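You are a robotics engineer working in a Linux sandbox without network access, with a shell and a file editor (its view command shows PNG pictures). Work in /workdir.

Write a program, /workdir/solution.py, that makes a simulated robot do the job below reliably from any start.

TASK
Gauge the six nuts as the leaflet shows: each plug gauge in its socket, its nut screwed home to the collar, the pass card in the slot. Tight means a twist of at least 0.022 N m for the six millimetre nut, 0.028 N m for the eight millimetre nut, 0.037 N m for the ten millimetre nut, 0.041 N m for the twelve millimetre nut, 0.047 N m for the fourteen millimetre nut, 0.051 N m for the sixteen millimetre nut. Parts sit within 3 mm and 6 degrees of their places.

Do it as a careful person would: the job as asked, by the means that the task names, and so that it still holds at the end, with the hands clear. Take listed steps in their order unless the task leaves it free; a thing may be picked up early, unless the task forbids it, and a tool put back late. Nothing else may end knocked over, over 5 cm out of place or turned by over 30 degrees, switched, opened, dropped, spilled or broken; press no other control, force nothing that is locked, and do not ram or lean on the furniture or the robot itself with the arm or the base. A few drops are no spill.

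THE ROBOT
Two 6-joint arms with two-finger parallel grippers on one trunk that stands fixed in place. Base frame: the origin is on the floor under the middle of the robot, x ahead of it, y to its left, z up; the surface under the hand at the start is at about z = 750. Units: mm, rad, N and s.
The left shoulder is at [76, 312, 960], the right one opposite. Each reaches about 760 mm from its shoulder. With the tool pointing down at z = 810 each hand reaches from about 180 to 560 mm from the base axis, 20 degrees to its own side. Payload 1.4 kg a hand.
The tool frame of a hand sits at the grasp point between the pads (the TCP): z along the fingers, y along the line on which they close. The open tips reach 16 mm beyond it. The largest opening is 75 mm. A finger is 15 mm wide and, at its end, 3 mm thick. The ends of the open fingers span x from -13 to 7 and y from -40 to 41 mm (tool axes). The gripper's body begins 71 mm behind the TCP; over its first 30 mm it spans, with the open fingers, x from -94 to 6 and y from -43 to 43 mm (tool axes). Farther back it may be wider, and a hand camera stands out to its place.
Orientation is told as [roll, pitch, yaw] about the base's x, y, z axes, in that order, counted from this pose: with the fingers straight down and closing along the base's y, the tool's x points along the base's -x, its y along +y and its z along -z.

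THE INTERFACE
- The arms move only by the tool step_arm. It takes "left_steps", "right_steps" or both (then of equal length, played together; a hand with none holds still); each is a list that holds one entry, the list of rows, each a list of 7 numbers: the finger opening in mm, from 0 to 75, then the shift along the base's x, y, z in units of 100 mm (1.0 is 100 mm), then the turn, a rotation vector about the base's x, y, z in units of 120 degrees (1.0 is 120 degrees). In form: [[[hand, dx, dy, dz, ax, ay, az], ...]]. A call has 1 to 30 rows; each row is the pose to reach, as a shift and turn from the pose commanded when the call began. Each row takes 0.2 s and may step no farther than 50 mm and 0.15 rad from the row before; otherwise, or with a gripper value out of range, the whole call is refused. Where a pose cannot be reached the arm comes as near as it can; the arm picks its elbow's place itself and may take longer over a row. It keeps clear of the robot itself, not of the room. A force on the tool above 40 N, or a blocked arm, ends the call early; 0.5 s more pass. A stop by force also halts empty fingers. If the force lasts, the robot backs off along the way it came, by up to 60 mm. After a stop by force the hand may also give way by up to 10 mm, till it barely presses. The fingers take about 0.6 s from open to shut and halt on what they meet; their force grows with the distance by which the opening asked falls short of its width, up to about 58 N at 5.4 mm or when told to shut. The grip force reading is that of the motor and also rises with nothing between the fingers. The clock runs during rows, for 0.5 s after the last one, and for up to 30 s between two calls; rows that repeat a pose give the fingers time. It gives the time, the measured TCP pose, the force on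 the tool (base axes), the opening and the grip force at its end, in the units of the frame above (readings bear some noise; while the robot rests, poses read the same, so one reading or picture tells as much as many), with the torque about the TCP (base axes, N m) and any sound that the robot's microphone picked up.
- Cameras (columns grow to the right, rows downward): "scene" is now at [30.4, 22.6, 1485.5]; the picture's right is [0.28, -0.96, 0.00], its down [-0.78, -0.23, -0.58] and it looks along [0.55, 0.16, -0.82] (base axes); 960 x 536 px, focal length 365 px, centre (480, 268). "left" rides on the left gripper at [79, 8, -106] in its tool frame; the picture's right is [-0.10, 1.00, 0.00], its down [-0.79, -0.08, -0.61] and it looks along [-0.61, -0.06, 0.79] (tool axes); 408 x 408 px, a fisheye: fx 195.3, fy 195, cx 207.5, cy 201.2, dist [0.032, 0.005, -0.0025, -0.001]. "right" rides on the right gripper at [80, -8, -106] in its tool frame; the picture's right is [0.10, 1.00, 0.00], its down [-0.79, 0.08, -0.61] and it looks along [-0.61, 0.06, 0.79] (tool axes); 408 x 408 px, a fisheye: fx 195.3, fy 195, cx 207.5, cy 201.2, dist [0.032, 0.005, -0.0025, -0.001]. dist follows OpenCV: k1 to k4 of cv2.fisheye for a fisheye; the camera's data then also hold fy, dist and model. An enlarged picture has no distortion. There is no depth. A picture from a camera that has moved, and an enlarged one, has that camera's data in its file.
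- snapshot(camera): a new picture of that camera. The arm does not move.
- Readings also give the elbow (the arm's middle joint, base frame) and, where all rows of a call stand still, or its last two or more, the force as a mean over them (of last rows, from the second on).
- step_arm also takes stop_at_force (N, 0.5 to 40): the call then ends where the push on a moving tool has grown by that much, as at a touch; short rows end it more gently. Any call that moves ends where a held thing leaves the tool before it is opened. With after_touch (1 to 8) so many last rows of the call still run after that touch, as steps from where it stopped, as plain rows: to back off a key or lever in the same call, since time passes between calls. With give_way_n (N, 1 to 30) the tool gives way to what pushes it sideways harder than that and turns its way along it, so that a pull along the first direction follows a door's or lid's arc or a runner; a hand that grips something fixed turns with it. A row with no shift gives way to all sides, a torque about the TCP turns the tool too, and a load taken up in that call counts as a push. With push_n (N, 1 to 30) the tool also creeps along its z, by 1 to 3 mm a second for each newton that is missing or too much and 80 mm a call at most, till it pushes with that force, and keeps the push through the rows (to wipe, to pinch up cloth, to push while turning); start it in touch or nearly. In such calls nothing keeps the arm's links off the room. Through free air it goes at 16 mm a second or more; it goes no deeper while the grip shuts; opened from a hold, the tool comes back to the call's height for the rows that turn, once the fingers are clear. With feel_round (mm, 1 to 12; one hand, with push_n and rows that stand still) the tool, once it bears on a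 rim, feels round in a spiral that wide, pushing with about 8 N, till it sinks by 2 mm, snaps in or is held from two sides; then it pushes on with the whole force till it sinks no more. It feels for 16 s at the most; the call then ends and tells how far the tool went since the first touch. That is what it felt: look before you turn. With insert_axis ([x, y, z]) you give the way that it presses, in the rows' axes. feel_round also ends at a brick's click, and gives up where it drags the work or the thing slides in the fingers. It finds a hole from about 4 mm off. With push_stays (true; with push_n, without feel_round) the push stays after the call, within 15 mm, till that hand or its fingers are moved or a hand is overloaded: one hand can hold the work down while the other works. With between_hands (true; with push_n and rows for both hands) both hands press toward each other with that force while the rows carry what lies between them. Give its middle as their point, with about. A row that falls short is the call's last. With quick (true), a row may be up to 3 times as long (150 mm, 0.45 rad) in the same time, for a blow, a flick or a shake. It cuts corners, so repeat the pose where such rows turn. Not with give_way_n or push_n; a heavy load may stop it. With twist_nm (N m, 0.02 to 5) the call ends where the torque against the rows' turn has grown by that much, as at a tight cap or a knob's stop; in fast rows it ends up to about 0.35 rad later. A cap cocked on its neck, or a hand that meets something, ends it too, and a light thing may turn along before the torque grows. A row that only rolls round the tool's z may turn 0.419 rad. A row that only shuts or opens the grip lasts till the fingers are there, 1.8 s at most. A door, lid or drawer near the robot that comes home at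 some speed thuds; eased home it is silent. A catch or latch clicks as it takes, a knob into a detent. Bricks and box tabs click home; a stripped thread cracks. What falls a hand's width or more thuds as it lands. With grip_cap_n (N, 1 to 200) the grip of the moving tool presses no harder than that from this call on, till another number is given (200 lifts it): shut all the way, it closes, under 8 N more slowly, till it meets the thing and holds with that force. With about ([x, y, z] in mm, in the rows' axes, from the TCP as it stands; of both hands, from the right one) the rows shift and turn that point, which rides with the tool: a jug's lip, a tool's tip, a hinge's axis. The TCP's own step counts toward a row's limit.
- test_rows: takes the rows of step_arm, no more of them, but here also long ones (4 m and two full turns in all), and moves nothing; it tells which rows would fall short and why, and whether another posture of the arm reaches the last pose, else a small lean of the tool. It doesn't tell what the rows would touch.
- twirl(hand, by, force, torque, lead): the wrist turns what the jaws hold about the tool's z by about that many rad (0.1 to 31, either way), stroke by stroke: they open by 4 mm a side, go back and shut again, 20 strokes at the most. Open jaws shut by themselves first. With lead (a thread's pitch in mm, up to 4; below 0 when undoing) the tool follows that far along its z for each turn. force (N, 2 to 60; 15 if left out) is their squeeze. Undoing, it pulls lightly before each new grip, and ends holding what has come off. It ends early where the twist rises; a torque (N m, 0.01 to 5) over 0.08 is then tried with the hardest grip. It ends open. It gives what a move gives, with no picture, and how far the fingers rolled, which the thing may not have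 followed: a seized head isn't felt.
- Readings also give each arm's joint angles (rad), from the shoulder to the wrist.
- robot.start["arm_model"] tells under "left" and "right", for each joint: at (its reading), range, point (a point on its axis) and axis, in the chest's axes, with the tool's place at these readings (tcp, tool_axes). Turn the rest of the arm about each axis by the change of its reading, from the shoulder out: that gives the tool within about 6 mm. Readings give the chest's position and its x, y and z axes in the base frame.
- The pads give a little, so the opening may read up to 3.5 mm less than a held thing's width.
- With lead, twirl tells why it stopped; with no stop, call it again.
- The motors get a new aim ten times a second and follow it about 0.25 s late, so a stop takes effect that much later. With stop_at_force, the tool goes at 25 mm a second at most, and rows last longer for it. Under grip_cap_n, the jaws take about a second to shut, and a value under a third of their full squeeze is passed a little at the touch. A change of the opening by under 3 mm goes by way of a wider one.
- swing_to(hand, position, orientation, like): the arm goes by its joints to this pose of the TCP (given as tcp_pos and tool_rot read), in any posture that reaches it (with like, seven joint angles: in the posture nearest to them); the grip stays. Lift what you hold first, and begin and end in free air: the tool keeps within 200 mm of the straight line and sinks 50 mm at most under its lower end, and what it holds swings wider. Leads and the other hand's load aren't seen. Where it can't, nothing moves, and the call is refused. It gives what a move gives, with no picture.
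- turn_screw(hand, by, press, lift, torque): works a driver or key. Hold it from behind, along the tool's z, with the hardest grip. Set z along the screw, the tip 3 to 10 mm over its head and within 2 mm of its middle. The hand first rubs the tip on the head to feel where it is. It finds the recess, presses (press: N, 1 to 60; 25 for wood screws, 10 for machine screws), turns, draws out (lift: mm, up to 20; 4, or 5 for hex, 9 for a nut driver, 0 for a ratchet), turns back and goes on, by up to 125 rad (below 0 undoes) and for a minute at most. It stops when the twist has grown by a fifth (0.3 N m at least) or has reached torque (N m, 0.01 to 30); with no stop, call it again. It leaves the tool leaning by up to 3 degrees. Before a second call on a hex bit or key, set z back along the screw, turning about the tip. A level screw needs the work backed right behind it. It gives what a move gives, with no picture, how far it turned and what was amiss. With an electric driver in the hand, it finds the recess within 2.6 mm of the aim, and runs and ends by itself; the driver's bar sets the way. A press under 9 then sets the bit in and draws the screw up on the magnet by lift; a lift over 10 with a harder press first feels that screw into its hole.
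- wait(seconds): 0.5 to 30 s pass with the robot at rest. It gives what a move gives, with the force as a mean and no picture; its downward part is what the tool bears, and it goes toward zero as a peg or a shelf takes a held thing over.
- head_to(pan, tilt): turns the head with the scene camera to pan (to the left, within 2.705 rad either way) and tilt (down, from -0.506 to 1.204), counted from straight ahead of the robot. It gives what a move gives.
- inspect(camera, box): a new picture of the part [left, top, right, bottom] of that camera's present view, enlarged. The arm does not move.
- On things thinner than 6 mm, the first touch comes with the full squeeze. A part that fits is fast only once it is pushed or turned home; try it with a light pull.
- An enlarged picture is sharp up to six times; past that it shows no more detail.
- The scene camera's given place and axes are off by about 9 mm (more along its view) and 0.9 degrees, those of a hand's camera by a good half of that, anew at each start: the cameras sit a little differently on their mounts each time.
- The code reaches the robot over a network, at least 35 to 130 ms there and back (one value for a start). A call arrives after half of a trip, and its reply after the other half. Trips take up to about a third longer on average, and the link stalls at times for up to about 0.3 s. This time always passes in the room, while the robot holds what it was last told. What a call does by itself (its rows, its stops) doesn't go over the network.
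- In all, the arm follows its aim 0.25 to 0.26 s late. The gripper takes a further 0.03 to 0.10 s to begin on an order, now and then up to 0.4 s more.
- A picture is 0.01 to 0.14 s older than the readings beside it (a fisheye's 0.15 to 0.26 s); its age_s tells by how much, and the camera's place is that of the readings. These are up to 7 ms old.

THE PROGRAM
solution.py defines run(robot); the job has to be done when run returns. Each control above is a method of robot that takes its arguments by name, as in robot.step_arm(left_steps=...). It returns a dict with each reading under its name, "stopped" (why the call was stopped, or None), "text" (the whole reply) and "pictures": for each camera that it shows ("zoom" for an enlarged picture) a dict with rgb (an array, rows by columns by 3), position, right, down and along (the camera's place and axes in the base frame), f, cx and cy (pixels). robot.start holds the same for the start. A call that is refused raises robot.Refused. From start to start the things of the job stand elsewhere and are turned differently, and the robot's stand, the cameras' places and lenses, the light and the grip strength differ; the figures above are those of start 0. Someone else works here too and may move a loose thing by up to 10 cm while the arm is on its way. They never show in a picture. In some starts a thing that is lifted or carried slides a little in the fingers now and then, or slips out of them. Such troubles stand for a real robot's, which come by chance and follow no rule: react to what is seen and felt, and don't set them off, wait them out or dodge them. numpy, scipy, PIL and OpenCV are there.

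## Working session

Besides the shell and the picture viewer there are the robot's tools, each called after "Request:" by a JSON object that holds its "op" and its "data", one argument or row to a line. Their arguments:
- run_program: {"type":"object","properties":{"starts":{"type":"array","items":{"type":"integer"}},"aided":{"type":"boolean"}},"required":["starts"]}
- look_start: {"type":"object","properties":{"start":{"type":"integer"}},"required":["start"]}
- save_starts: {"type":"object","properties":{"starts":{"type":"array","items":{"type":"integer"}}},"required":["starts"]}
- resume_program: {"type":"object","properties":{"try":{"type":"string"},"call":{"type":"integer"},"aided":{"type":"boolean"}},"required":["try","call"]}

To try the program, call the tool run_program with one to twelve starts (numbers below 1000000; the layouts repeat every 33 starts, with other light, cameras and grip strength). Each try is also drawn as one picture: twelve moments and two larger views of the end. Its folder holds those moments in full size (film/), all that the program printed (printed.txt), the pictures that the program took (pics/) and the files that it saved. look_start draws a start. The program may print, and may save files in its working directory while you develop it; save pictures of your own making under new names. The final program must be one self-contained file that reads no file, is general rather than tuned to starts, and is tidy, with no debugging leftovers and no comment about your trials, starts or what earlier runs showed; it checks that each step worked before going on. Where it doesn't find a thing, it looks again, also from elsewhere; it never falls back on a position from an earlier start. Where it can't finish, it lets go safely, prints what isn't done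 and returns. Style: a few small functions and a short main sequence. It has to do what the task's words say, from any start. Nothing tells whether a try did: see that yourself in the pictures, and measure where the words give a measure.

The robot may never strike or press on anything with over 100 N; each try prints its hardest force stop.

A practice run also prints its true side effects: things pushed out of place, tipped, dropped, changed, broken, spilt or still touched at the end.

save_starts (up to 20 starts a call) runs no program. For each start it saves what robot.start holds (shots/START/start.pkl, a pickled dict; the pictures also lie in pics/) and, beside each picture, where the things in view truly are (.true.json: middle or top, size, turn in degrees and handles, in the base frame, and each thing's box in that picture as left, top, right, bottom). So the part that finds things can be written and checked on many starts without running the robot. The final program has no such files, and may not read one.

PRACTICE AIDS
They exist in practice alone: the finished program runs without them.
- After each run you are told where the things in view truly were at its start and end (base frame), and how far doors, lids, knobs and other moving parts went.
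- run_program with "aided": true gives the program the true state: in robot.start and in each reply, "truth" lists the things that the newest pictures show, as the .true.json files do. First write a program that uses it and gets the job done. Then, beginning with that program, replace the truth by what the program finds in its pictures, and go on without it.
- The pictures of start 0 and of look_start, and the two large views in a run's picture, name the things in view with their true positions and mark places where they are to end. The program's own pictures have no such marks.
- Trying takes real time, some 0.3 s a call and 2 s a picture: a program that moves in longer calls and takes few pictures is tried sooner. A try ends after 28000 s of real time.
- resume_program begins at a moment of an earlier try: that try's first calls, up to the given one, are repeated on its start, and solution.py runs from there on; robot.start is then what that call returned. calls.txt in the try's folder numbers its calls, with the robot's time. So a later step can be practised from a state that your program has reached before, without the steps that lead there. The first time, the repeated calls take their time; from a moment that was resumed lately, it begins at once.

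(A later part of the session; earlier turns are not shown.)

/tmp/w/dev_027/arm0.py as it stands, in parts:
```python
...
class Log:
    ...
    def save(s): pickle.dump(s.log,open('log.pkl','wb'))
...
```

View /tmp/w/slips2.png

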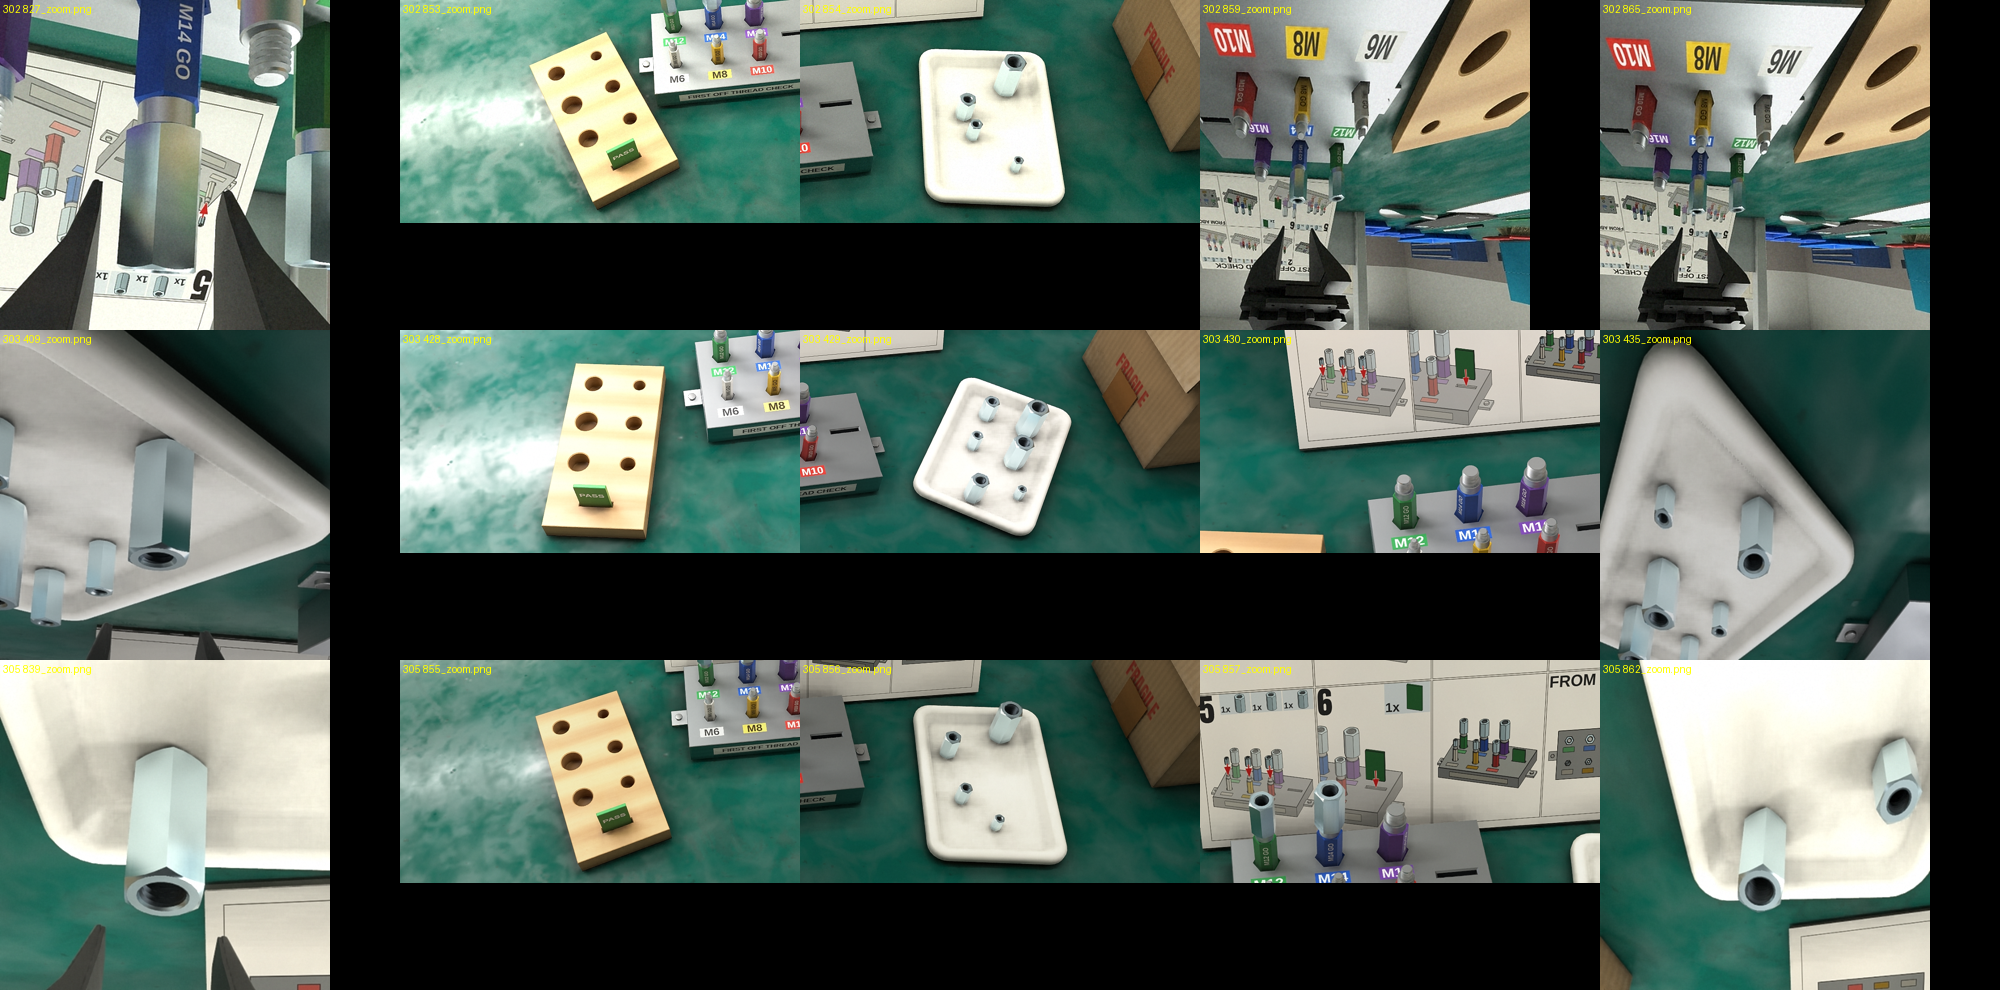

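Request:
{"op": "run_program", "data": {
  "starts": [309,310,311,312,313,314,315,316,317,318,319,320]
}}

```text
start 309: the program ran to its end; ended at 2494 s after 1555 calls; force stops 0; side effects: none; picture: runs/029_start309/film.png
truly, at the start (base frame, mm): white plug gauge middle [453.0, 205.0, 793.0], turned -65.0 degrees; yellow plug gauge middle [354.0, 158.0, 794.0], turned -65.0 degrees; red plug gauge middle [404.0, 182.0, 795.0], turned -65.0 degrees; green plug gauge middle [430.0, 256.0, 795.0], turned -65.0 degrees; blue plug gauge middle [330.0, 209.0, 796.0], turned -65.0 degrees; purple plug gauge middle [380.0, 232.0, 796.0], turned -65.0 degrees; green pass card middle [295.0, 162.0, 787.0], turned -65.0 degrees; six millimetre nut middle [346.0, -244.0, 762.0], turned 67.0 degrees; eight millimetre nut middle [411.0, -208.0, 765.0], turned 68.0 degrees; ten millimetre nut middle [464.0, -243.0, 768.0], turned -107.0 degrees; twelve millimetre nut middle [359.0, -211.0, 771.0], turned -107.0 degrees; fourteen millimetre nut middle [396.0, -277.0, 774.0], turned -107.0 degrees; sixteen millimetre nut middle [449.0, -293.0, 777.0], turned -107.0 degrees; first off tray middle [404.0, -252.0, 758.0], turned -107.0 degrees; leaflet middle [667.0, -151.0, 883.0], turned -92.0 degrees; wooden gauge holder middle [369.0, 197.0, 763.0], turned -65.0 degrees
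truly, at the end (base frame, mm): white plug gauge middle [416.0, 40.0, 795.0], turned -90.0 degrees; yellow plug gauge middle [416.0, -15.0, 795.0], turned -93.0 degrees; red plug gauge middle [416.0, -70.0, 796.0], turned -87.0 degrees; green plug gauge middle [476.0, 40.0, 796.0], turned -90.0 degrees; blue plug gauge middle [476.0, -15.0, 797.0], turned -91.0 degrees; purple plug gauge middle [476.0, -70.0, 797.0], turned -92.0 degrees; green pass card middle [446.0, -122.0, 788.0], turned -91.0 degrees; six millimetre nut middle [416.0, 40.0, 834.0], turned 135.0 degrees; eight millimetre nut middle [416.0, -15.0, 837.0], turned 71.0 degrees; ten millimetre nut middle [416.0, -70.0, 840.0], turned -56.0 degrees; twelve millimetre nut middle [476.0, 40.0, 843.0], turned 4.0 degrees; fourteen millimetre nut middle [476.0, -15.0, 846.0], turned 28.0 degrees; sixteen millimetre nut middle [476.0, -70.0, 849.0], turned 28.0 degrees; small open cardboard box middle [453.0, -593.0, 867.0], turned 90.0 degrees; first off tray middle [404.0, -252.0, 758.0], turned -107.0 degrees; wooden gauge holder middle [369.0, 196.0, 763.0], turned -65.0 degrees
Mishap: the M6 nut is not where it was
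All six nuts are gauged.

start 310: the program ran to its end; ended at 2601 s after 1659 calls; force stops 0; side effects: none; picture: runs/029_start310/film.png
truly, at the start (base frame, mm): white plug gauge middle [518.0, 252.0, 793.0], turned -60.0 degrees; yellow plug gauge middle [423.0, 197.0, 794.0], turned -60.0 degrees; red plug gauge middle [471.0, 224.0, 795.0], turned -60.0 degrees; green plug gauge middle [490.0, 301.0, 795.0], turned -60.0 degrees; blue plug gauge middle [395.0, 245.0, 796.0], turned -60.0 degrees; purple plug gauge middle [442.0, 273.0, 796.0], turned -60.0 degrees; green pass card middle [364.0, 194.0, 787.0], turned -60.0 degrees; six millimetre nut middle [410.0, -240.0, 762.0], turned -112.0 degrees; eight millimetre nut middle [496.0, -241.0, 765.0], turned -150.0 degrees; ten millimetre nut middle [531.0, -233.0, 768.0], turned -112.0 degrees; twelve millimetre nut middle [430.0, -191.0, 771.0], turned -112.0 degrees; fourteen millimetre nut middle [445.0, -253.0, 774.0], turned 170.0 degrees; sixteen millimetre nut middle [501.0, -289.0, 777.0], turned 141.0 degrees; small open cardboard box middle [503.0, -543.0, 867.0], turned 90.0 degrees; wooden gauge holder middle [435.0, 236.0, 763.0], turned -60.0 degrees; first off tray middle [471.0, -236.0, 758.0], turned -112.0 degrees
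truly, at the end (base frame, mm): white plug gauge middle [466.0, 90.0, 795.0], turned -93.0 degrees; yellow plug gauge middle [466.0, 35.0, 795.0], turned -90.0 degrees; red plug gauge middle [466.0, -20.0, 796.0], turned -90.0 degrees; green plug gauge middle [526.0, 90.0, 796.0], turned -95.0 degrees; blue plug gauge middle [526.0, 35.0, 797.0], turned -90.0 degrees; purple plug gauge middle [526.0, -20.0, 797.0], turned -90.0 degrees; green pass card middle [496.0, -72.0, 788.0], turned -90.0 degrees; six millimetre nut middle [466.0, 90.0, 834.0], turned -49.0 degrees; eight millimetre nut middle [466.0, 35.0, 837.0], turned -105.0 degrees; ten millimetre nut middle [466.0, -20.0, 840.0], turned -61.0 degrees; twelve millimetre nut middle [526.0, 90.0, 843.0], turned -14.0 degrees; fourteen millimetre nut middle [526.0, 35.0, 846.0], turned -30.0 degrees; sixteen millimetre nut middle [526.0, -20.0, 849.0], turned -89.0 degrees; small open cardboard box middle [503.0, -543.0, 867.0], turned 90.0 degrees; wooden gauge holder middle [435.0, 236.0, 763.0], turned -60.0 degrees; first off tray middle [471.0, -236.0, 758.0], turned -112.0 degrees
All six nuts are gauged.

start 311: the program ran to its end; ended at 2242 s after 1356 calls; force stops 0; side effects: none; picture: runs/029_start311/film.png
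truly, at the start (base frame, mm): white plug gauge middle [524.0, 204.0, 793.0], turned -74.0 degrees; yellow plug gauge middle [418.0, 173.0, 794.0], turned -74.0 degrees; red plug gauge middle [471.0, 188.0, 795.0], turned -74.0 degrees; green plug gauge middle [508.0, 257.0, 795.0], turned -74.0 degrees; blue plug gauge middle [402.0, 226.0, 796.0], turned -74.0 degrees; purple plug gauge middle [455.0, 242.0, 796.0], turned -74.0 degrees; green pass card middle [360.0, 185.0, 787.0], turned -74.0 degrees; eight millimetre nut middle [543.0, -345.0, 765.0], turned 58.0 degrees; ten millimetre nut middle [525.0, -295.0, 768.0], turned -159.0 degrees; twelve millimetre nut middle [444.0, -262.0, 771.0], turned -122.0 degrees; fourteen millimetre nut middle [463.0, -335.0, 774.0], turned -122.0 degrees; sixteen millimetre nut middle [480.0, -282.0, 777.0], turned 109.0 degrees; first off tray middle [477.0, -313.0, 758.0], turned -122.0 degrees; wooden gauge holder middle [439.0, 208.0, 763.0], turned -74.0 degrees
truly, at the end (base frame, mm): white plug gauge middle [516.0, 40.0, 795.0], turned -90.0 degrees; yellow plug gauge middle [516.0, -15.0, 795.0], turned -90.0 degrees; red plug gauge middle [516.0, -70.0, 796.0], turned -90.0 degrees; green plug gauge middle [576.0, 40.0, 796.0], turned -90.0 degrees; blue plug gauge middle [576.0, -15.0, 797.0], turned -91.0 degrees; purple plug gauge middle [576.0, -70.0, 797.0], turned -31.0 degrees; green pass card middle [360.0, 185.0, 787.0], turned -74.0 degrees; six millimetre nut middle [516.0, 40.0, 840.0], turned -22.0 degrees; eight millimetre nut middle [543.0, -345.0, 765.0], turned 58.0 degrees; ten millimetre nut middle [525.0, -295.0, 768.0], turned -159.0 degrees; twelve millimetre nut middle [576.0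, 40.0, 843.0], turned -10.0 degrees; fourteen millimetre nut middle [576.0, -15.0, 846.0], turned 29.0 degrees; sixteen millimetre nut middle [576.0, -70.0, 849.0], turned -90.0 degrees; small open cardboard box middle [553.0, -593.0, 867.0], turned 90.0 degrees; first off tray middle [477.0, -313.0, 758.0], turned -122.0 degrees; wooden gauge holder middle [439.0, 208.0, 763.0], turned -74.0 degrees
Mishap: the M6 nut is not where it was
Mishap: the M6 nut is not where it was
Mishap: the M6 nut is not where it was
Mishap: the M6 nut is not where it was
Mishap: the M6 nut is not where it was
Stopped: gave up at the M6 nut
Not done: M6 nut, M8 nut, M10 nut, pass card

start 312: the program ran to its end; ended at 2431 s after 1572 calls; force stops 0; side effects: none; picture: runs/029_start312/film.png
truly, at the start (base frame, mm): white plug gauge middle [536.0, 39.0, 793.0], turned -75.0 degrees; yellow plug gauge middle [430.0, 10.0, 794.0], turned -75.0 degrees; red plug gauge middle [483.0, 24.0, 795.0], turned -75.0 degrees; green plug gauge middle [522.0, 93.0, 795.0], turned -75.0 degrees; blue plug gauge middle [416.0, 64.0, 796.0], turned -75.0 degrees; purple plug gauge middle [469.0, 79.0, 796.0], turned -75.0 degrees; green pass card middle [373.0, 24.0, 787.0], turned -75.0 degrees; six millimetre nut middle [407.0, -426.0, 762.0], turned -46.0 degrees; eight millimetre nut middle [507.0, -410.0, 765.0], turned 61.0 degrees; ten millimetre nut middle [544.0, -416.0, 768.0], turned -118.0 degrees; twelve millimetre nut middle [447.0, -364.0, 771.0], turned -118.0 degrees; fourteen millimetre nut middle [462.0, -412.0, 774.0], turned 61.0 degrees; sixteen millimetre nut middle [519.0, -462.0, 777.0], turned -118.0 degrees; first off tray middle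 [483.0, -413.0, 758.0], turned -118.0 degrees; small open cardboard box middle [553.0, -693.0, 867.0], turned 90.0 degrees
truly, at the end (base frame, mm): white plug gauge middle [516.0, -60.0, 795.0], turned -89.0 degrees; yellow plug gauge middle [516.0, -115.0, 795.0], turned -89.0 degrees; red plug gauge middle [516.0, -170.0, 796.0], turned -91.0 degrees; green plug gauge middle [576.0, -60.0, 796.0], turned -90.0 degrees; blue plug gauge middle [576.0, -115.0, 797.0], turned -90.0 degrees; purple plug gauge middle [576.0, -170.0, 797.0], turned -90.0 degrees; green pass card middle [546.0, -222.0, 788.0], turned -90.0 degrees; six millimetre nut middle [516.0, -60.0, 834.0], turned 122.0 degrees; eight millimetre nut middle [516.0, -115.0, 837.0], turned 107.0 degrees; ten millimetre nut middle [516.0, -170.0, 840.0], turned -75.0 degrees; twelve millimetre nut middle [576.0, -60.0, 843.0], turned -9.0 degrees; fourteen millimetre nut middle [576.0, -115.0, 846.0], turned -166.0 degrees; sixteen millimetre nut middle [576.0, -170.0, 849.0], turned 16.0 degrees; first off tray middle [483.0, -413.0, 758.0], turned -118.0 degrees; small open cardboard box middle [553.0, -693.0, 867.0], turned 90.0 degrees
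All six nuts are gauged.

start 313: the program ran to its end; ended at 2484 s after 1644 calls; force stops 0; side effects: none; picture: runs/029_start313/film.png
truly, at the start (base frame, mm): white plug gauge middle [541.0, 127.0, 793.0], turned -107.0 degrees; yellow plug gauge middle [436.0, 159.0, 794.0], turned -107.0 degrees; red plug gauge middle [488.0, 143.0, 795.0], turned -107.0 degrees; green plug gauge middle [557.0, 181.0, 795.0], turned -107.0 degrees; blue plug gauge middle [452.0, 213.0, 796.0], turned -107.0 degrees; purple plug gauge middle [505.0, 197.0, 796.0], turned -107.0 degrees; green pass card middle [394.0, 201.0, 787.0], turned -107.0 degrees; six millimetre nut middle [375.0, -368.0, 762.0], turned 13.0 degrees; eight millimetre nut middle [420.0, -321.0, 765.0], turned -82.0 degrees; ten millimetre nut middle [492.0, -312.0, 768.0], turned 8.0 degrees; twelve millimetre nut middle [380.0, -318.0, 771.0], turned 64.0 degrees; fourteen millimetre nut middle [418.0, -388.0, 774.0], turned -27.0 degrees; sixteen millimetre nut middle [482.0, -364.0, 777.0], turned -82.0 degrees; first off tray middle [423.0, -347.0, 758.0], turned -82.0 degrees; wooden gauge holder middle [473.0, 177.0, 763.0], turned -107.0 degrees
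truly, at the end (base frame, mm): white plug gauge middle [516.0, -10.0, 795.0], turned -90.0 degrees; yellow plug gauge middle [516.0, -65.0, 795.0], turned -91.0 degrees; red plug gauge middle [516.0, -120.0, 796.0], turned -92.0 degrees; green plug gauge middle [576.0, -10.0, 796.0], turned -91.0 degrees; blue plug gauge middle [576.0, -65.0, 797.0], turned -151.0 degrees; purple plug gauge middle [576.0, -120.0, 797.0], turned -151.0 degrees; green pass card middle [546.0, -172.0, 788.0], turned -90.0 degrees; six millimetre nut middle [516.0, -10.0, 834.0], turned 60.0 degrees; eight millimetre nut middle [516.0, -65.0, 837.0], turned -2.0 degrees; ten millimetre nut middle [516.0, -120.0, 840.0], turned 58.0 degrees; twelve millimetre nut middle [576.0, -10.0, 843.0], turned -130.0 degrees; fourteen millimetre nut middle [576.0, -65.0, 846.0], turned -151.0 degrees; sixteen millimetre nut middle [576.0, -120.0, 849.0], turned 73.0 degrees; first off tray middle [424.0, -347.0, 758.0], turned -82.0 degrees; small open cardboard box middle [553.0, -643.0, 867.0], turned 90.0 degrees
Mishap: the M8 nut is not where it was
All six nuts are gauged.

start 314: the program ran to its end; ended at 2834 s after 1773 calls; force stops 0; side effects: none; picture: runs/029_start314/film.png
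truly, at the start (base frame, mm): white plug gauge middle [573.0, 78.0, 793.0], turned -123.0 degrees; yellow plug gauge middle [481.0, 139.0, 794.0], turned -123.0 degrees; red plug gauge middle [527.0, 109.0, 795.0], turned -123.0 degrees; green plug gauge middle [604.0, 125.0, 795.0], turned -123.0 degrees; blue plug gauge middle [512.0, 186.0, 796.0], turned -123.0 degrees; purple plug gauge middle [558.0, 155.0, 796.0], turned -123.0 degrees; green pass card middle [453.0, 191.0, 787.0], turned -123.0 degrees; six millimetre nut middle [458.0, -402.0, 762.0], turned 20.0 degrees; eight millimetre nut middle [484.0, -349.0, 765.0], turned -33.0 degrees; ten millimetre nut middle [533.0, -290.0, 768.0], turned -57.0 degrees; twelve millimetre nut middle [441.0, -351.0, 771.0], turned -57.0 degrees; fourteen millimetre nut middle [509.0, -385.0, 774.0], turned -168.0 degrees; sixteen millimetre nut middle [572.0, -328.0, 777.0], turned -95.0 degrees; small open cardboard box middle [553.0, -643.0, 867.0], turned 90.0 degrees; first off tray middle [501.0, -342.0, 758.0], turned -57.0 degrees; wooden gauge holder middle [522.0, 146.0, 763.0], turned -123.0 degrees
truly, at the end (base frame, mm): white plug gauge middle [516.0, -10.0, 795.0], turned -150.0 degrees; yellow plug gauge middle [516.0, -65.0, 795.0], turned -152.0 degrees; red plug gauge middle [516.0, -120.0, 796.0], turned -152.0 degrees; green plug gauge middle [576.0, -10.0, 796.0], turned -90.0 degrees; blue plug gauge middle [576.0, -65.0, 797.0], turned -151.0 degrees; purple plug gauge middle [576.0, -120.0, 797.0], turned 149.0 degrees; green pass card middle [546.0, -172.0, 788.0], turned -90.0 degrees; six millimetre nut middle [516.0, -10.0, 834.0], turned 60.0 degrees; eight millimetre nut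 middle [516.0, -65.0, 837.0], turned 55.0 degrees; ten millimetre nut middle [516.0, -120.0, 840.0], turned -15.0 degrees; twelve millimetre nut middle [576.0, -10.0, 843.0], turned 48.0 degrees; fourteen millimetre nut middle [576.0, -65.0, 846.0], turned 29.0 degrees; sixteen millimetre nut middle [576.0, -120.0, 849.0], turned -26.0 degrees; small open cardboard box middle [553.0, -643.0, 867.0], turned 90.0 degrees; first off tray middle [501.0, -342.0, 758.0], turned -57.0 degrees
All six nuts are gauged.

start 315: the program ran to its end; ended at 2498 s after 1578 calls; force stops 0; side effects: none; picture: runs/029_start315/film.png
truly, at the start (base frame, mm): white plug gauge middle [512.0, 149.0, 793.0], turned -80.0 degrees; yellow plug gauge middle [404.0, 130.0, 794.0], turned -80.0 degrees; red plug gauge middle [458.0, 140.0, 795.0], turned -80.0 degrees; green plug gauge middle [503.0, 204.0, 795.0], turned -80.0 degrees; blue plug gauge middle [394.0, 185.0, 796.0], turned -80.0 degrees; purple plug gauge middle [448.0, 195.0, 796.0], turned -80.0 degrees; green pass card middle [348.0, 149.0, 787.0], turned -80.0 degrees; six millimetre nut middle [391.0, -352.0, 762.0], turned -14.0 degrees; eight millimetre nut middle [408.0, -262.0, 765.0], turned 171.0 degrees; ten millimetre nut middle [478.0, -269.0, 768.0], turned -81.0 degrees; twelve millimetre nut middle [370.0, -286.0, 771.0], turned -81.0 degrees; fourteen millimetre nut middle [445.0, -338.0, 774.0], turned -65.0 degrees; sixteen millimetre nut middle [486.0, -321.0, 777.0], turned -81.0 degrees; first off tray middle [428.0, -303.0, 758.0], turned -81.0 degrees; wooden gauge holder middle [429.0, 163.0, 763.0], turned -80.0 degrees; leaflet middle [720.0, -172.0, 883.0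], turned -85.0 degrees
truly, at the end (base frame, mm): white plug gauge middle [466.0, -10.0, 795.0], turned -92.0 degrees; yellow plug gauge middle [466.0, -65.0, 795.0], turned -91.0 degrees; red plug gauge middle [466.0, -120.0, 796.0], turned -90.0 degrees; green plug gauge middle [526.0, -10.0, 796.0], turned -91.0 degrees; blue plug gauge middle [526.0, -65.0, 797.0], turned -89.0 degrees; purple plug gauge middle [526.0, -120.0, 797.0], turned -30.0 degrees; green pass card middle [496.0, -172.0, 788.0], turned -90.0 degrees; six millimetre nut middle [466.0, -10.0, 834.0], turned 120.0 degrees; eight millimetre nut middle [466.0, -65.0, 837.0], turned -136.0 degrees; ten millimetre nut middle [466.0, -120.0, 840.0], turned -1.0 degrees; twelve millimetre nut middle [526.0, -10.0, 843.0], turned 50.0 degrees; fourteen millimetre nut middle [526.0, -65.0, 846.0], turned 92.0 degrees; sixteen millimetre nut middle [526.0, -120.0, 849.0], turned 76.0 degrees; small open cardboard box middle [503.0, -643.0, 867.0], turned 90.0 degrees; first off tray middle [428.0, -304.0, 758.0], turned -81.0 degrees
All six nuts are gauged.

start 316: the program ran to its end; ended at 2718 s after 1630 calls; force stops 0; side effects: none; picture: runs/029_start316/film.png
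truly, at the start (base frame, mm): white plug gauge middle [547.0, 206.0, 793.0], turned -77.0 degrees; yellow plug gauge middle [440.0, 181.0, 794.0], turned -77.0 degrees; red plug gauge middle [494.0, 193.0, 795.0], turned -77.0 degrees; green plug gauge middle [534.0, 261.0, 795.0], turned -77.0 degrees; blue plug gauge middle [427.0, 235.0, 796.0], turned -77.0 degrees; purple plug gauge middle [481.0, 248.0, 796.0], turned -77.0 degrees; green pass card middle [383.0, 196.0, 787.0], turned -77.0 degrees; eight millimetre nut middle [431.0, -225.0, 765.0], turned -145.0 degrees; ten millimetre nut middle [488.0, -215.0, 768.0], turned -67.0 degrees; twelve millimetre nut middle [380.0, -279.0, 771.0], turned 128.0 degrees; fourteen millimetre nut middle [458.0, -285.0, 774.0], turned -67.0 degrees; sixteen millimetre nut middle [508.0, -263.0, 777.0], turned -67.0 degrees; first off tray middle [448.0, -261.0, 758.0], turned -67.0 degrees; wooden gauge holder middle [463.0, 215.0, 763.0], turned -77.0 degrees; leaflet middle [720.0, 5.0, 883.0], turned -89.0 degrees
truly, at the end (base frame, mm): white plug gauge middle [466.0, 90.0, 795.0], turned -91.0 degrees; yellow plug gauge middle [466.0, 35.0, 795.0], turned -91.0 degrees; red plug gauge middle [466.0, -20.0, 796.0], turned -91.0 degrees; green plug gauge middle [526.0, 90.0, 796.0], turned -91.0 degrees; blue plug gauge middle [526.0, 35.0, 797.0], turned -91.0 degrees; purple plug gauge middle [526.0, -20.0, 797.0], turned -90.0 degrees; green pass card middle [496.0, -72.0, 788.0], turned -90.0 degrees; six millimetre nut middle [466.0, 90.0, 834.0], turned -141.0 degrees; eight millimetre nut middle [466.0, 35.0, 837.0], turned -47.0 degrees; ten millimetre nut middle [466.0, -20.0, 840.0], turned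 -4.0 degrees; twelve millimetre nut middle [526.0, 90.0, 843.0], turned -116.0 degrees; fourteen millimetre nut middle [526.0, 35.0, 846.0], turned 89.0 degrees; sixteen millimetre nut middle [526.0, -20.0, 849.0], turned 91.0 degrees; small open cardboard box middle [503.0, -543.0, 867.0], turned 90.0 degrees; first off tray middle [448.0, -261.0, 758.0], turned -67.0 degrees; wooden gauge holder middle [463.0, 215.0, 763.0], turned -77.0 degrees
All six nuts are gauged.

start 317: the program ran to its end; ended at 2563 s after 1603 calls; force stops 0; side effects: none; picture: runs/029_start317/film.png
truly, at the start (base frame, mm): white plug gauge middle [440.0, 204.0, 793.0], turned -65.0 degrees; yellow plug gauge middle [340.0, 158.0, 794.0], turned -65.0 degrees; red plug gauge middle [390.0, 181.0, 795.0], turned -65.0 degrees; green plug gauge middle [417.0, 254.0, 795.0], turned -65.0 degrees; blue plug gauge middle [317.0, 209.0, 796.0], turned -65.0 degrees; purple plug gauge middle [367.0, 232.0, 796.0], turned -65.0 degrees; green pass card middle [281.0, 162.0, 787.0], turned -65.0 degrees; six millimetre nut middle [460.0, -253.0, 762.0], turned -63.0 degrees; eight millimetre nut middle [399.0, -204.0, 765.0], turned -118.0 degrees; ten millimetre nut middle [423.0, -208.0, 768.0], turned -144.0 degrees; twelve millimetre nut middle [350.0, -178.0, 771.0], turned -118.0 degrees; fourteen millimetre nut middle [365.0, -237.0, 774.0], turned -44.0 degrees; sixteen millimetre nut middle [423.0, -276.0, 777.0], turned -118.0 degrees; first off tray middle [387.0, -227.0, 758.0], turned -118.0 degrees; wooden gauge holder middle [356.0, 196.0, 763.0], turned -65.0 degrees; leaflet middle [658.0, -87.0, 883.0], turned -83.0 degrees
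truly, at the end (base frame, mm): white plug gauge middle [416.0, 90.0, 795.0], turned -90.0 degrees; yellow plug gauge middle [416.0, 35.0, 795.0], turned -90.0 degrees; red plug gauge middle [416.0, -20.0, 796.0], turned -90.0 degrees; green plug gauge middle [476.0, 90.0, 796.0], turned -92.0 degrees; blue plug gauge middle [476.0, 35.0, 797.0], turned -90.0 degrees; purple plug gauge middle [476.0, -20.0, 797.0], turned -90.0 degrees; green pass card middle [446.0, -72.0, 788.0], turned -90.0 degrees; six millimetre nut middle [416.0, 90.0, 834.0], turned 15.0 degrees; eight millimetre nut middle [416.0, 35.0, 837.0], turned -45.0 degrees; ten millimetre nut middle [416.0, -20.0, 840.0], turned -121.0 degrees; twelve millimetre nut middle [476.0, 90.0, 843.0], turned -11.0 degrees; fourteen millimetre nut middle [476.0, 35.0, 846.0], turned 104.0 degrees; sixteen millimetre nut middle [476.0, -20.0, 849.0], turned 30.0 degrees; small open cardboard box middle [453.0, -543.0, 867.0], turned 90.0 degrees; first off tray middle [387.0, -227.0, 758.0], turned -118.0 degrees; wooden gauge holder middle [356.0, 196.0, 763.0], turned -65.0 degrees
All six nuts are gauged.

start 318: the program ran to its end; ended at 2400 s after 1574 calls; force stops 0; side effects: none; picture: runs/029_start318/film.png
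truly, at the start (base frame, mm): white plug gauge middle [477.0, 64.0, 793.0], turned -101.0 degrees; yellow plug gauge middle [369.0, 85.0, 794.0], turned -101.0 degrees; red plug gauge middle [423.0, 75.0, 795.0], turned -101.0 degrees; green plug gauge middle [488.0, 119.0, 795.0], turned -101.0 degrees; blue plug gauge middle [380.0, 140.0, 796.0], turned -101.0 degrees; purple plug gauge middle [434.0, 129.0, 796.0], turned -101.0 degrees; green pass card middle [323.0, 123.0, 787.0], turned -101.0 degrees; six millimetre nut middle [339.0, -454.0, 762.0], turned -70.0 degrees; eight millimetre nut middle [373.0, -386.0, 765.0], turned -70.0 degrees; ten millimetre nut middle [424.0, -367.0, 768.0], turned -70.0 degrees; twelve millimetre nut middle [321.0, -405.0, 771.0], turned -70.0 degrees; fourteen millimetre nut middle [376.0, -427.0, 774.0], turned -92.0 degrees; sixteen millimetre nut middle [442.0, -427.0, 777.0], turned 172.0 degrees; first off tray middle [382.0, -410.0, 758.0], turned -70.0 degrees; wooden gauge holder middle [404.0, 107.0, 763.0], turned -101.0 degrees; leaflet middle [652.0, -64.0, 883.0], turned -87.0 degrees
truly, at the end (base frame, mm): white plug gauge middle [466.0, -60.0, 795.0], turned -90.0 degrees; yellow plug gauge middle [466.0, -115.0, 795.0], turned -152.0 degrees; red plug gauge middle [466.0, -170.0, 796.0], turned -87.0 degrees; green plug gauge middle [526.0, -60.0, 796.0], turned -90.0 degrees; blue plug gauge middle [526.0, -115.0, 797.0], turned -150.0 degrees; purple plug gauge middle [526.0, -170.0, 797.0], turned -151.0 degrees; green pass card middle [496.0, -222.0, 788.0], turned -90.0 degrees; six millimetre nut middle [466.0, -60.0, 834.0], turned 3.0 degrees; eight millimetre nut middle [466.0, -115.0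, 837.0], turned -3.0 degrees; ten millimetre nut middle [466.0, -170.0, 840.0], turned -12.0 degrees; twelve millimetre nut middle [526.0, -60.0, 843.0], turned 50.0 degrees; fourteen millimetre nut middle [526.0, -115.0, 846.0], turned 74.0 degrees; sixteen millimetre nut middle [526.0, -170.0, 849.0], turned -45.0 degrees; first off tray middle [382.0, -410.0, 758.0], turned -70.0 degrees; small open cardboard box middle [503.0, -693.0, 867.0], turned 90.0 degrees
All six nuts are gauged.

start 319: the program ran to its end; ended at 2510 s after 1623 calls; force stops 0; side effects: none; picture: runs/029_start319/film.png
truly, at the start (base frame, mm): white plug gauge middle [515.0, 182.0, 793.0], turned -93.0 degrees; yellow plug gauge middle [405.0, 188.0, 794.0], turned -93.0 degrees; red plug gauge middle [460.0, 185.0, 795.0], turned -93.0 degrees; green plug gauge middle [518.0, 238.0, 795.0], turned -93.0 degrees; blue plug gauge middle [408.0, 244.0, 796.0], turned -93.0 degrees; purple plug gauge middle [463.0, 241.0, 796.0], turned -93.0 degrees; green pass card middle [355.0, 218.0, 787.0], turned -93.0 degrees; six millimetre nut middle [417.0, -237.0, 762.0], turned 99.0 degrees; eight millimetre nut middle [396.0, -211.0, 765.0], turned 68.0 degrees; ten millimetre nut middle [327.0, -253.0, 768.0], turned -73.0 degrees; twelve millimetre nut middle [469.0, -245.0, 771.0], turned -146.0 degrees; fourteen millimetre nut middle [358.0, -204.0, 774.0], turned 164.0 degrees; sixteen millimetre nut middle [370.0, -278.0, 777.0], turned -133.0 degrees; first off tray middle [407.0, -250.0, 758.0], turned -111.0 degrees; wooden gauge holder middle [437.0, 214.0, 763.0], turned -93.0 degrees
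truly, at the end (base frame, mm): white plug gauge middle [466.0, 40.0, 795.0], turned -90.0 degrees; yellow plug gauge middle [466.0, -15.0, 795.0], turned -90.0 degrees; red plug gauge middle [466.0, -70.0, 796.0], turned -90.0 degrees; green plug gauge middle [526.0, 40.0, 796.0], turned -92.0 degrees; blue plug gauge middle [526.0, -15.0, 797.0], turned -90.0 degrees; purple plug gauge middle [526.0, -69.0, 797.0], turned -90.0 degrees; green pass card middle [496.0, -122.0, 788.0], turned -90.0 degrees; six millimetre nut middle [466.0, 40.0, 834.0], turned -164.0 degrees; eight millimetre nut middle [466.0, -15.0, 837.0], turned 119.0 degrees; ten millimetre nut middle [466.0, -70.0, 840.0], turned 0.0 degrees; twelve millimetre nut middle [526.0, 40.0, 843.0], turned -71.0 degrees; fourteen millimetre nut middle [526.0, -15.0, 846.0], turned -30.0 degrees; sixteen millimetre nut middle [526.0, -69.0, 849.0], turned 30.0 degrees; small open cardboard box middle [503.0, -593.0, 867.0], turned 90.0 degrees; first off tray middle [407.0, -250.0, 758.0], turned -111.0 degrees; wooden gauge holder middle [436.0, 214.0, 763.0], turned -93.0 degrees
All six nuts are gauged.

start 320: the program ran to its end; ended at 2528 s after 1574 calls; force stops 0; side effects: none; picture: runs/029_start320/film.png
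truly, at the start (base frame, mm): white plug gauge middle [544.0, 67.0, 793.0], turned -94.0 degrees; yellow plug gauge middle [434.0, 75.0, 794.0], turned -94.0 degrees; red plug gauge middle [489.0, 71.0, 795.0], turned -94.0 degrees; green plug gauge middle [548.0, 123.0, 795.0], turned -94.0 degrees; blue plug gauge middle [438.0, 130.0, 796.0], turned -94.0 degrees; purple plug gauge middle [493.0, 127.0, 796.0], turned -94.0 degrees; green pass card middle [384.0, 106.0, 787.0], turned -94.0 degrees; six millimetre nut middle [439.0, -296.0, 762.0], turned 3.0 degrees; eight millimetre nut middle [409.0, -321.0, 765.0], turned -179.0 degrees; ten millimetre nut middle [545.0, -271.0, 768.0], turned -48.0 degrees; twelve millimetre nut middle [432.0, -255.0, 771.0], turned -105.0 degrees; fourteen millimetre nut middle [472.0, -319.0, 774.0], turned -105.0 degrees; sixteen millimetre nut middle [530.0, -323.0, 777.0], turned -33.0 degrees; first off tray middle [479.0, -294.0, 758.0], turned -105.0 degrees; wooden gauge holder middle [466.0, 100.0, 763.0], turned -94.0 degrees
truly, at the end (base frame, mm): white plug gauge middle [466.0, -10.0, 795.0], turned -89.0 degrees; yellow plug gauge middle [466.0, -65.0, 795.0], turned -90.0 degrees; red plug gauge middle [466.0, -120.0, 796.0], turned -91.0 degrees; green plug gauge middle [526.0, -10.0, 796.0], turned -90.0 degrees; blue plug gauge middle [526.0, -65.0, 797.0], turned -91.0 degrees; purple plug gauge middle [526.0, -120.0, 797.0], turned -151.0 degrees; green pass card middle [496.0, -172.0, 788.0], turned -90.0 degrees; six millimetre nut middle [466.0, -10.0, 834.0], turned 60.0 degrees; eight millimetre nut middle [466.0, -65.0, 837.0], turned -60.0 degrees; ten millimetre nut middle [466.0,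 -120.0, 840.0], turned -61.0 degrees; twelve millimetre nut middle [526.0, -10.0, 843.0], turned -10.0 degrees; fourteen millimetre nut middle [526.0, -65.0, 846.0], turned 30.0 degrees; sixteen millimetre nut middle [526.0, -120.0, 849.0], turned 135.0 degrees; small open cardboard box middle [503.0, -643.0, 867.0], turned 90.0 degrees; first off tray middle [479.0, -294.0, 758.0], turned -105.0 degrees
All six nuts are gauged.
```

```bash
cd /workdir/runs; grep -n "head_to" 029_start311/calls.txt; python3 - <<'E'
from PIL import Image, ImageDraw
import glob,os
s=311
F=sorted(glob.glob(f'029_start{s}/pics/*.png'),key=lambda f:int(os.path.basename(f).split('_')[0]))
ks=[i for i,f in enumerate(F) if 'scene' in f]
print([(i,os.path.basename(F[i])) for i in ks],len(F))
k=ks[2]
W=Image.new('RGB',(2000,1200))
for i,f in enumerate(F[k-11:k+4]):
    im=Image.open(f).convert('RGB'); im.thumbnail((400,400)); ImageDraw.Draw(im).text((3,3),f'{s} {os.path.basename(f)}',fill='yellow'); W.paste(im,(400*(i%5),400*(i//5)))
W.save('/tmp/w/f311.png')
E
```

```text
9:9 12.5 s head_to
1296:1296 2138.5 s head_to
1311:1311 2163.8 s head_to
1328:1328 2192.5 s head_to
1342:1342 2217.3 s head_to
[(0, '000_scene.png'), (5, '011_scene.png'), (203, '1367_scene.png'), (208, '1382_scene.png'), (213, '1399_scene.png'), (218, '1413_scene.png')] 223
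```

View /tmp/w/f311.png

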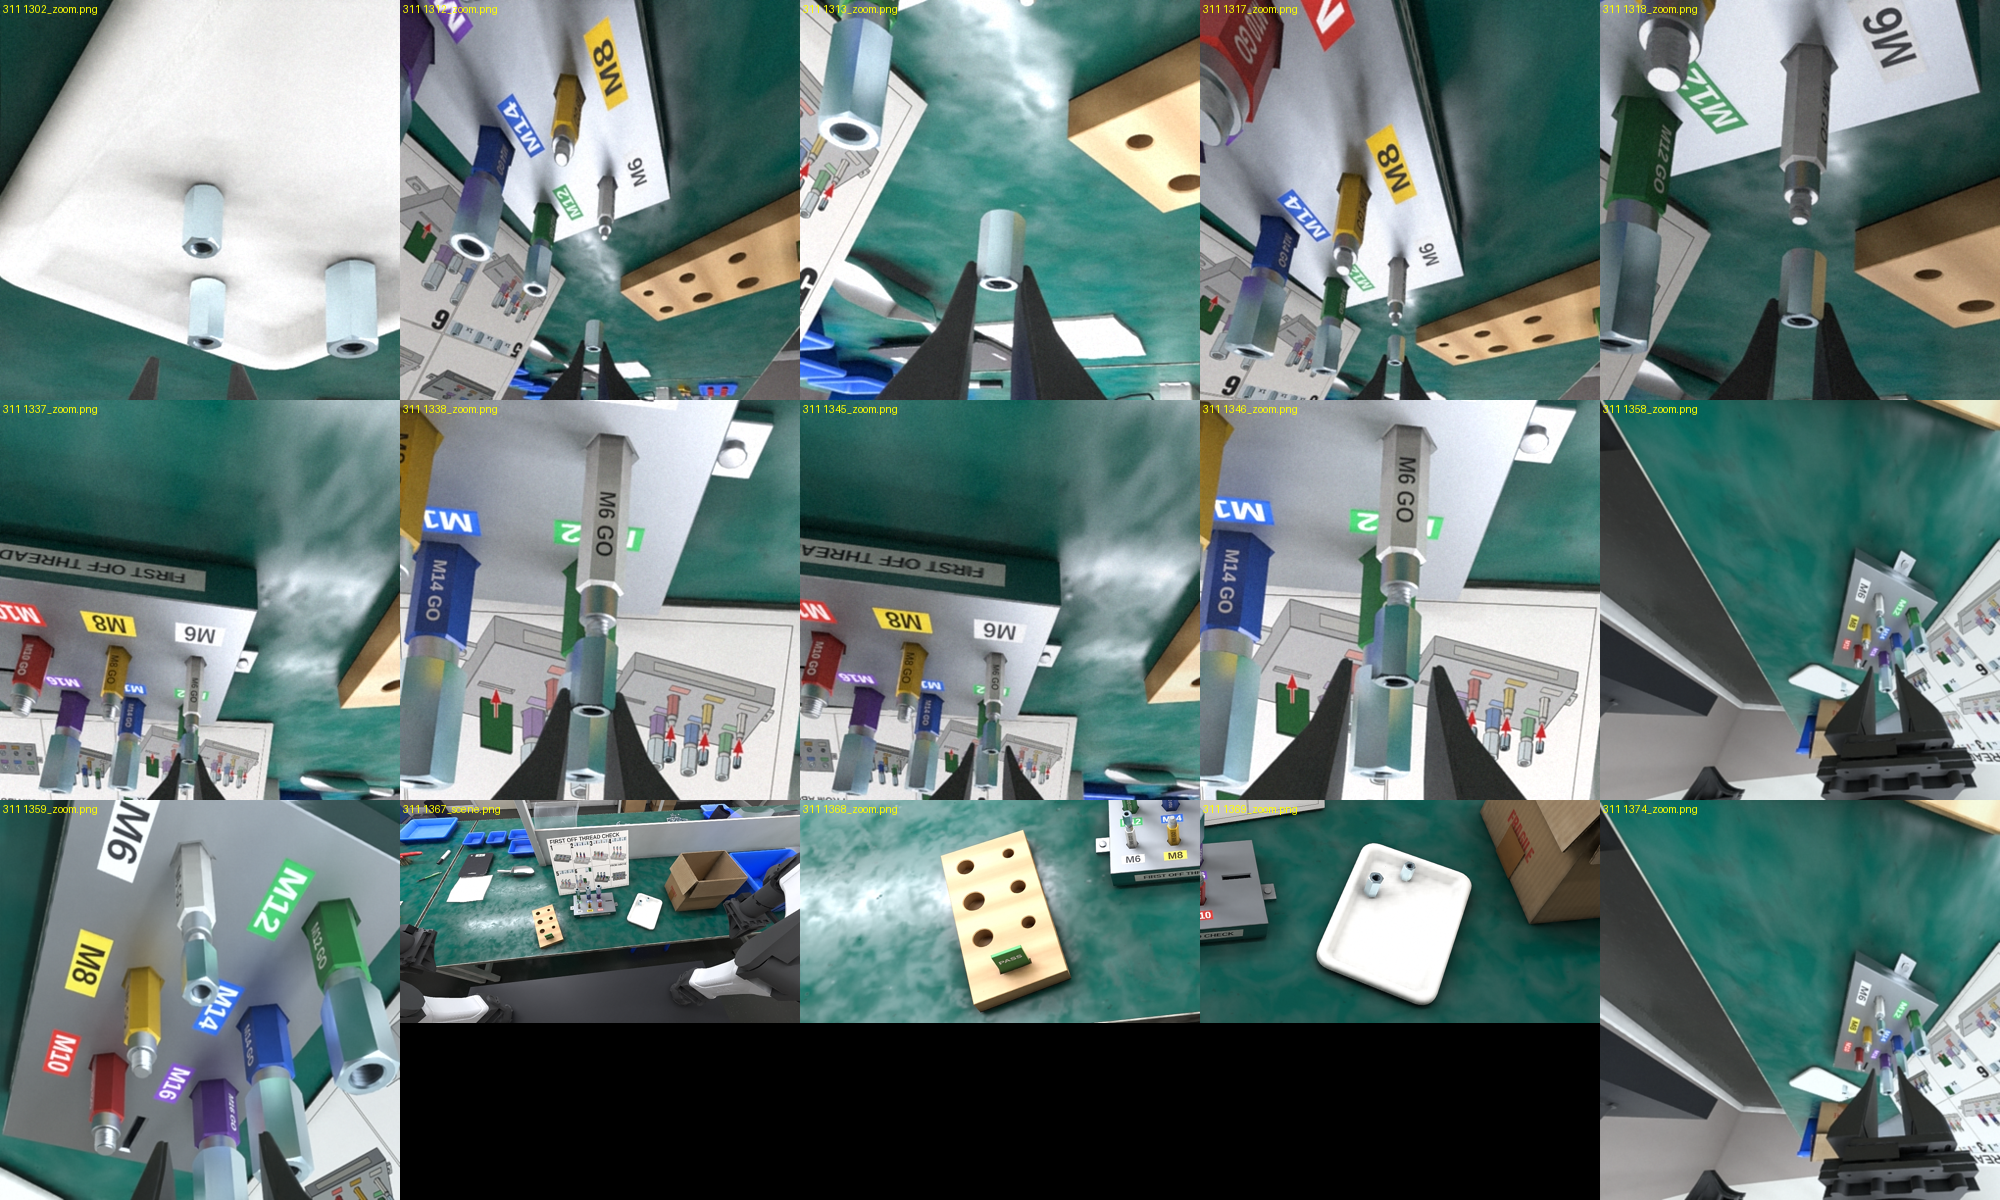

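```bash
cd /workdir/runs/029_start311; cat pics/1359_zoom.json; echo; ls pics | grep png | awk -F_ '$1>1330' | sort -n | tr '\n' ' '; cat /workdir/dev/tools.py; cat /workdir/dev/dev.py
```

```text
{"position": [459.8, 137.1, 982.6], "right": [0.9027, 0.4211, 0.0891], "down": [0.0902, -0.3876, 0.9174], "along": [0.4208, -0.8201, -0.3878], "f": 555.0, "cx": 216.5, "cy": 421.1, "age_s": 0.21}
1337_zoom.png 1338_zoom.png 1345_zoom.png 1346_zoom.png 1358_zoom.png 1359_zoom.png 1367_scene.png 1368_zoom.png 1369_zoom.png 1374_zoom.png 1375_zoom.png 1382_scene.png 1383_zoom.png 1384_zoom.png 1391_zoom.png 1392_zoom.png 1399_scene.png 1400_zoom.png 1401_zoom.png 1405_zoom.png 1406_zoom.png 1413_scene.png 1414_zoom.png 1415_zoom.png 1420_zoom.png 1421_zoom.png import pickle, glob, time, cv2, numpy as np
import core
from core import *
from mont import mont
np.set_printoptions(precision=2, suppress=True, linewidth=200)
def rundir(run,start=None):
    return glob.glob(f'/workdir/runs/{run:03d}_start{start if start is not None else "*"}')[0]
def loadlog(run,start=None): return pickle.load(open(rundir(run,start)+'/log.pkl','rb'))
def pictures(log):
    out=[];last=None
    for i,(n,k,r) in enumerate(log):
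        if 't' in r: last=r
        if n=='inspect': out.append(dict(i=i,cam=k['camera'],pic=r['pictures']['zoom'],state=last,truth=r.get('truth')))
    return out
def draw(view,bodies,others=(),scale=2,flip=False):
    im=cv2.resize(view.image[...,::-1].clip(0,255).astype(np.uint8),None,fx=scale,fy=scale,interpolation=cv2.INTER_CUBIC)
    for b in bodies:
        if b.pose is None: continue
        local,found,n,w=match_edges(view,b,others,3)
        px=view.pixels(apply(b.pose,local)); ok=(norm(px-found,axis=1)<1.2)&(w>0)
        for p,o in zip((px+.5)*scale-.5,ok):
            cv2.circle(im,(int(round(p[0]*16)),int(round(p[1]*16))),12,(0,255,0) if o else (255,0,255),-1,cv2.LINE_AA,4)
    return im[::-1,::-1].copy() if flip else im
def vec(T):
    v=as_vector(T); v[3:]/=DEG; return v
NAMES=dict(zip(SIZES,('white','yellow','red','green','blue','purple')))
WORDS=dict(zip(SIZES,('six','eight','ten','twelve','fourteen','sixteen')))
import sys,os,copy; sys.path.insert(0,'/workdir/dev')
from tools import *
class Log:
    def __init__(s,robot): s.robot=robot; s.log=[('start',{},robot.start)]; s.start=robot.start; s.Refused=robot.Refused; s.n=0; s.truth=[]
    def __getattr__(s,n):
        def f(**k):
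            s.n+=1
            r=getattr(s.robot,n)(**k); s.log.append((n,k,{a:b for a,b in r.items() if a!='pictures' or n in('inspect','snapshot')})); s.last=r
            if r.get('truth'): s.truth=r['truth']
            return r
        return f
    def save(s): pickle.dump(s.log,open('log.pkl','wb'))
class P(pickle.Pickler):
    def persistent_id(s,o): return "robot" if type(o).__name__ in ("Log","Replay") else None
def checkpoint(rb,name,state):
    P(open(f'ck_{name}.pkl','wb')).dump((rb.n,state)); open('ck.txt','a').write(f'{name} {rb.n}; ')
def restore(rb,run,name,start=None):
    u=pickle.Unpickler(open(rundir(run,start)+f'/ck_{name}.pkl','rb')); u.persistent_load=lambda k:rb
    rb.n,state=u.load(); return state
def show(rb,view,bodies,others,tag=''):
    im=draw(view,bodies,others,1.5,True); cv2.putText(im,f'{rb.n} {tag}',(2,14),0,.5,(0,255,255),1); cv2.imwrite(f'v{rb.n:04d}{tag}.jpg',im)
def truth(rb,word):
    for t in rb.truth:
        if word in t['name']: return t
def fix(rb,b,arm,anchors,point,wide=False,loose={},half=45):
    point=np.array(point,float); others=b.things+arm.fingers; before=arm.tool; was={k:k.pose for k in loose}
    V=[arm.view(point-(0,0,45),105)]
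    if not wide: V.append(arm.view(point,half))
    if wide: V[0].pose=inv(search(V[0],anchors,others,V[0].pose,[8,8,8,.05,.05,.05]))@V[0].pose
    align(V,dict.fromkeys(anchors),others,(6,6,6,.04,.04,.04))
    arm.learn(V[0].pose@inv(V[0].on_hand))
    was={k:k.pose for k in loose}
    if loose: align(V[-1:],loose,others)
    print(rb.n,'fix',vec(inv(before)@arm.tool),[round(float(agreement(V,a,others)[0]),2) for a in [anchors[0],*loose]],*[vec(inv(was[k])@k.pose) for k in loose])
    if arm.held in loose: arm.in_hand=inv(arm.tool)@arm.held.pose
    for i,v in enumerate(V): show(rb,v,anchors+list(loose)+arm.fingers,others,'ab'[i])
    return V
def rep(rb,arm,tag,goal):
    L=[l for l in arm.reply['text'].split('\n') if not l.startswith(('t:','left_','right_','chest','head','left joints','right joints'))]
    print(rb.n,tag,'miss',vec(pose(-goal[:3,3])@arm.tool@inv(goal)@pose(goal[:3,3])),'F',arm.force,'Mz',arm.reply[arm.name+'_torque'][2],'gap',arm.gap,arm.reply['stopped'] or '',L or '')
def facing(a,T,off=0):
    rad=np.arctan2(T[1,3]-300*a.side,T[0,3]-60)+off
    return T@spin(np.round(wrap(rad-heading_of(T))/(60*DEG))*60*DEG)
```

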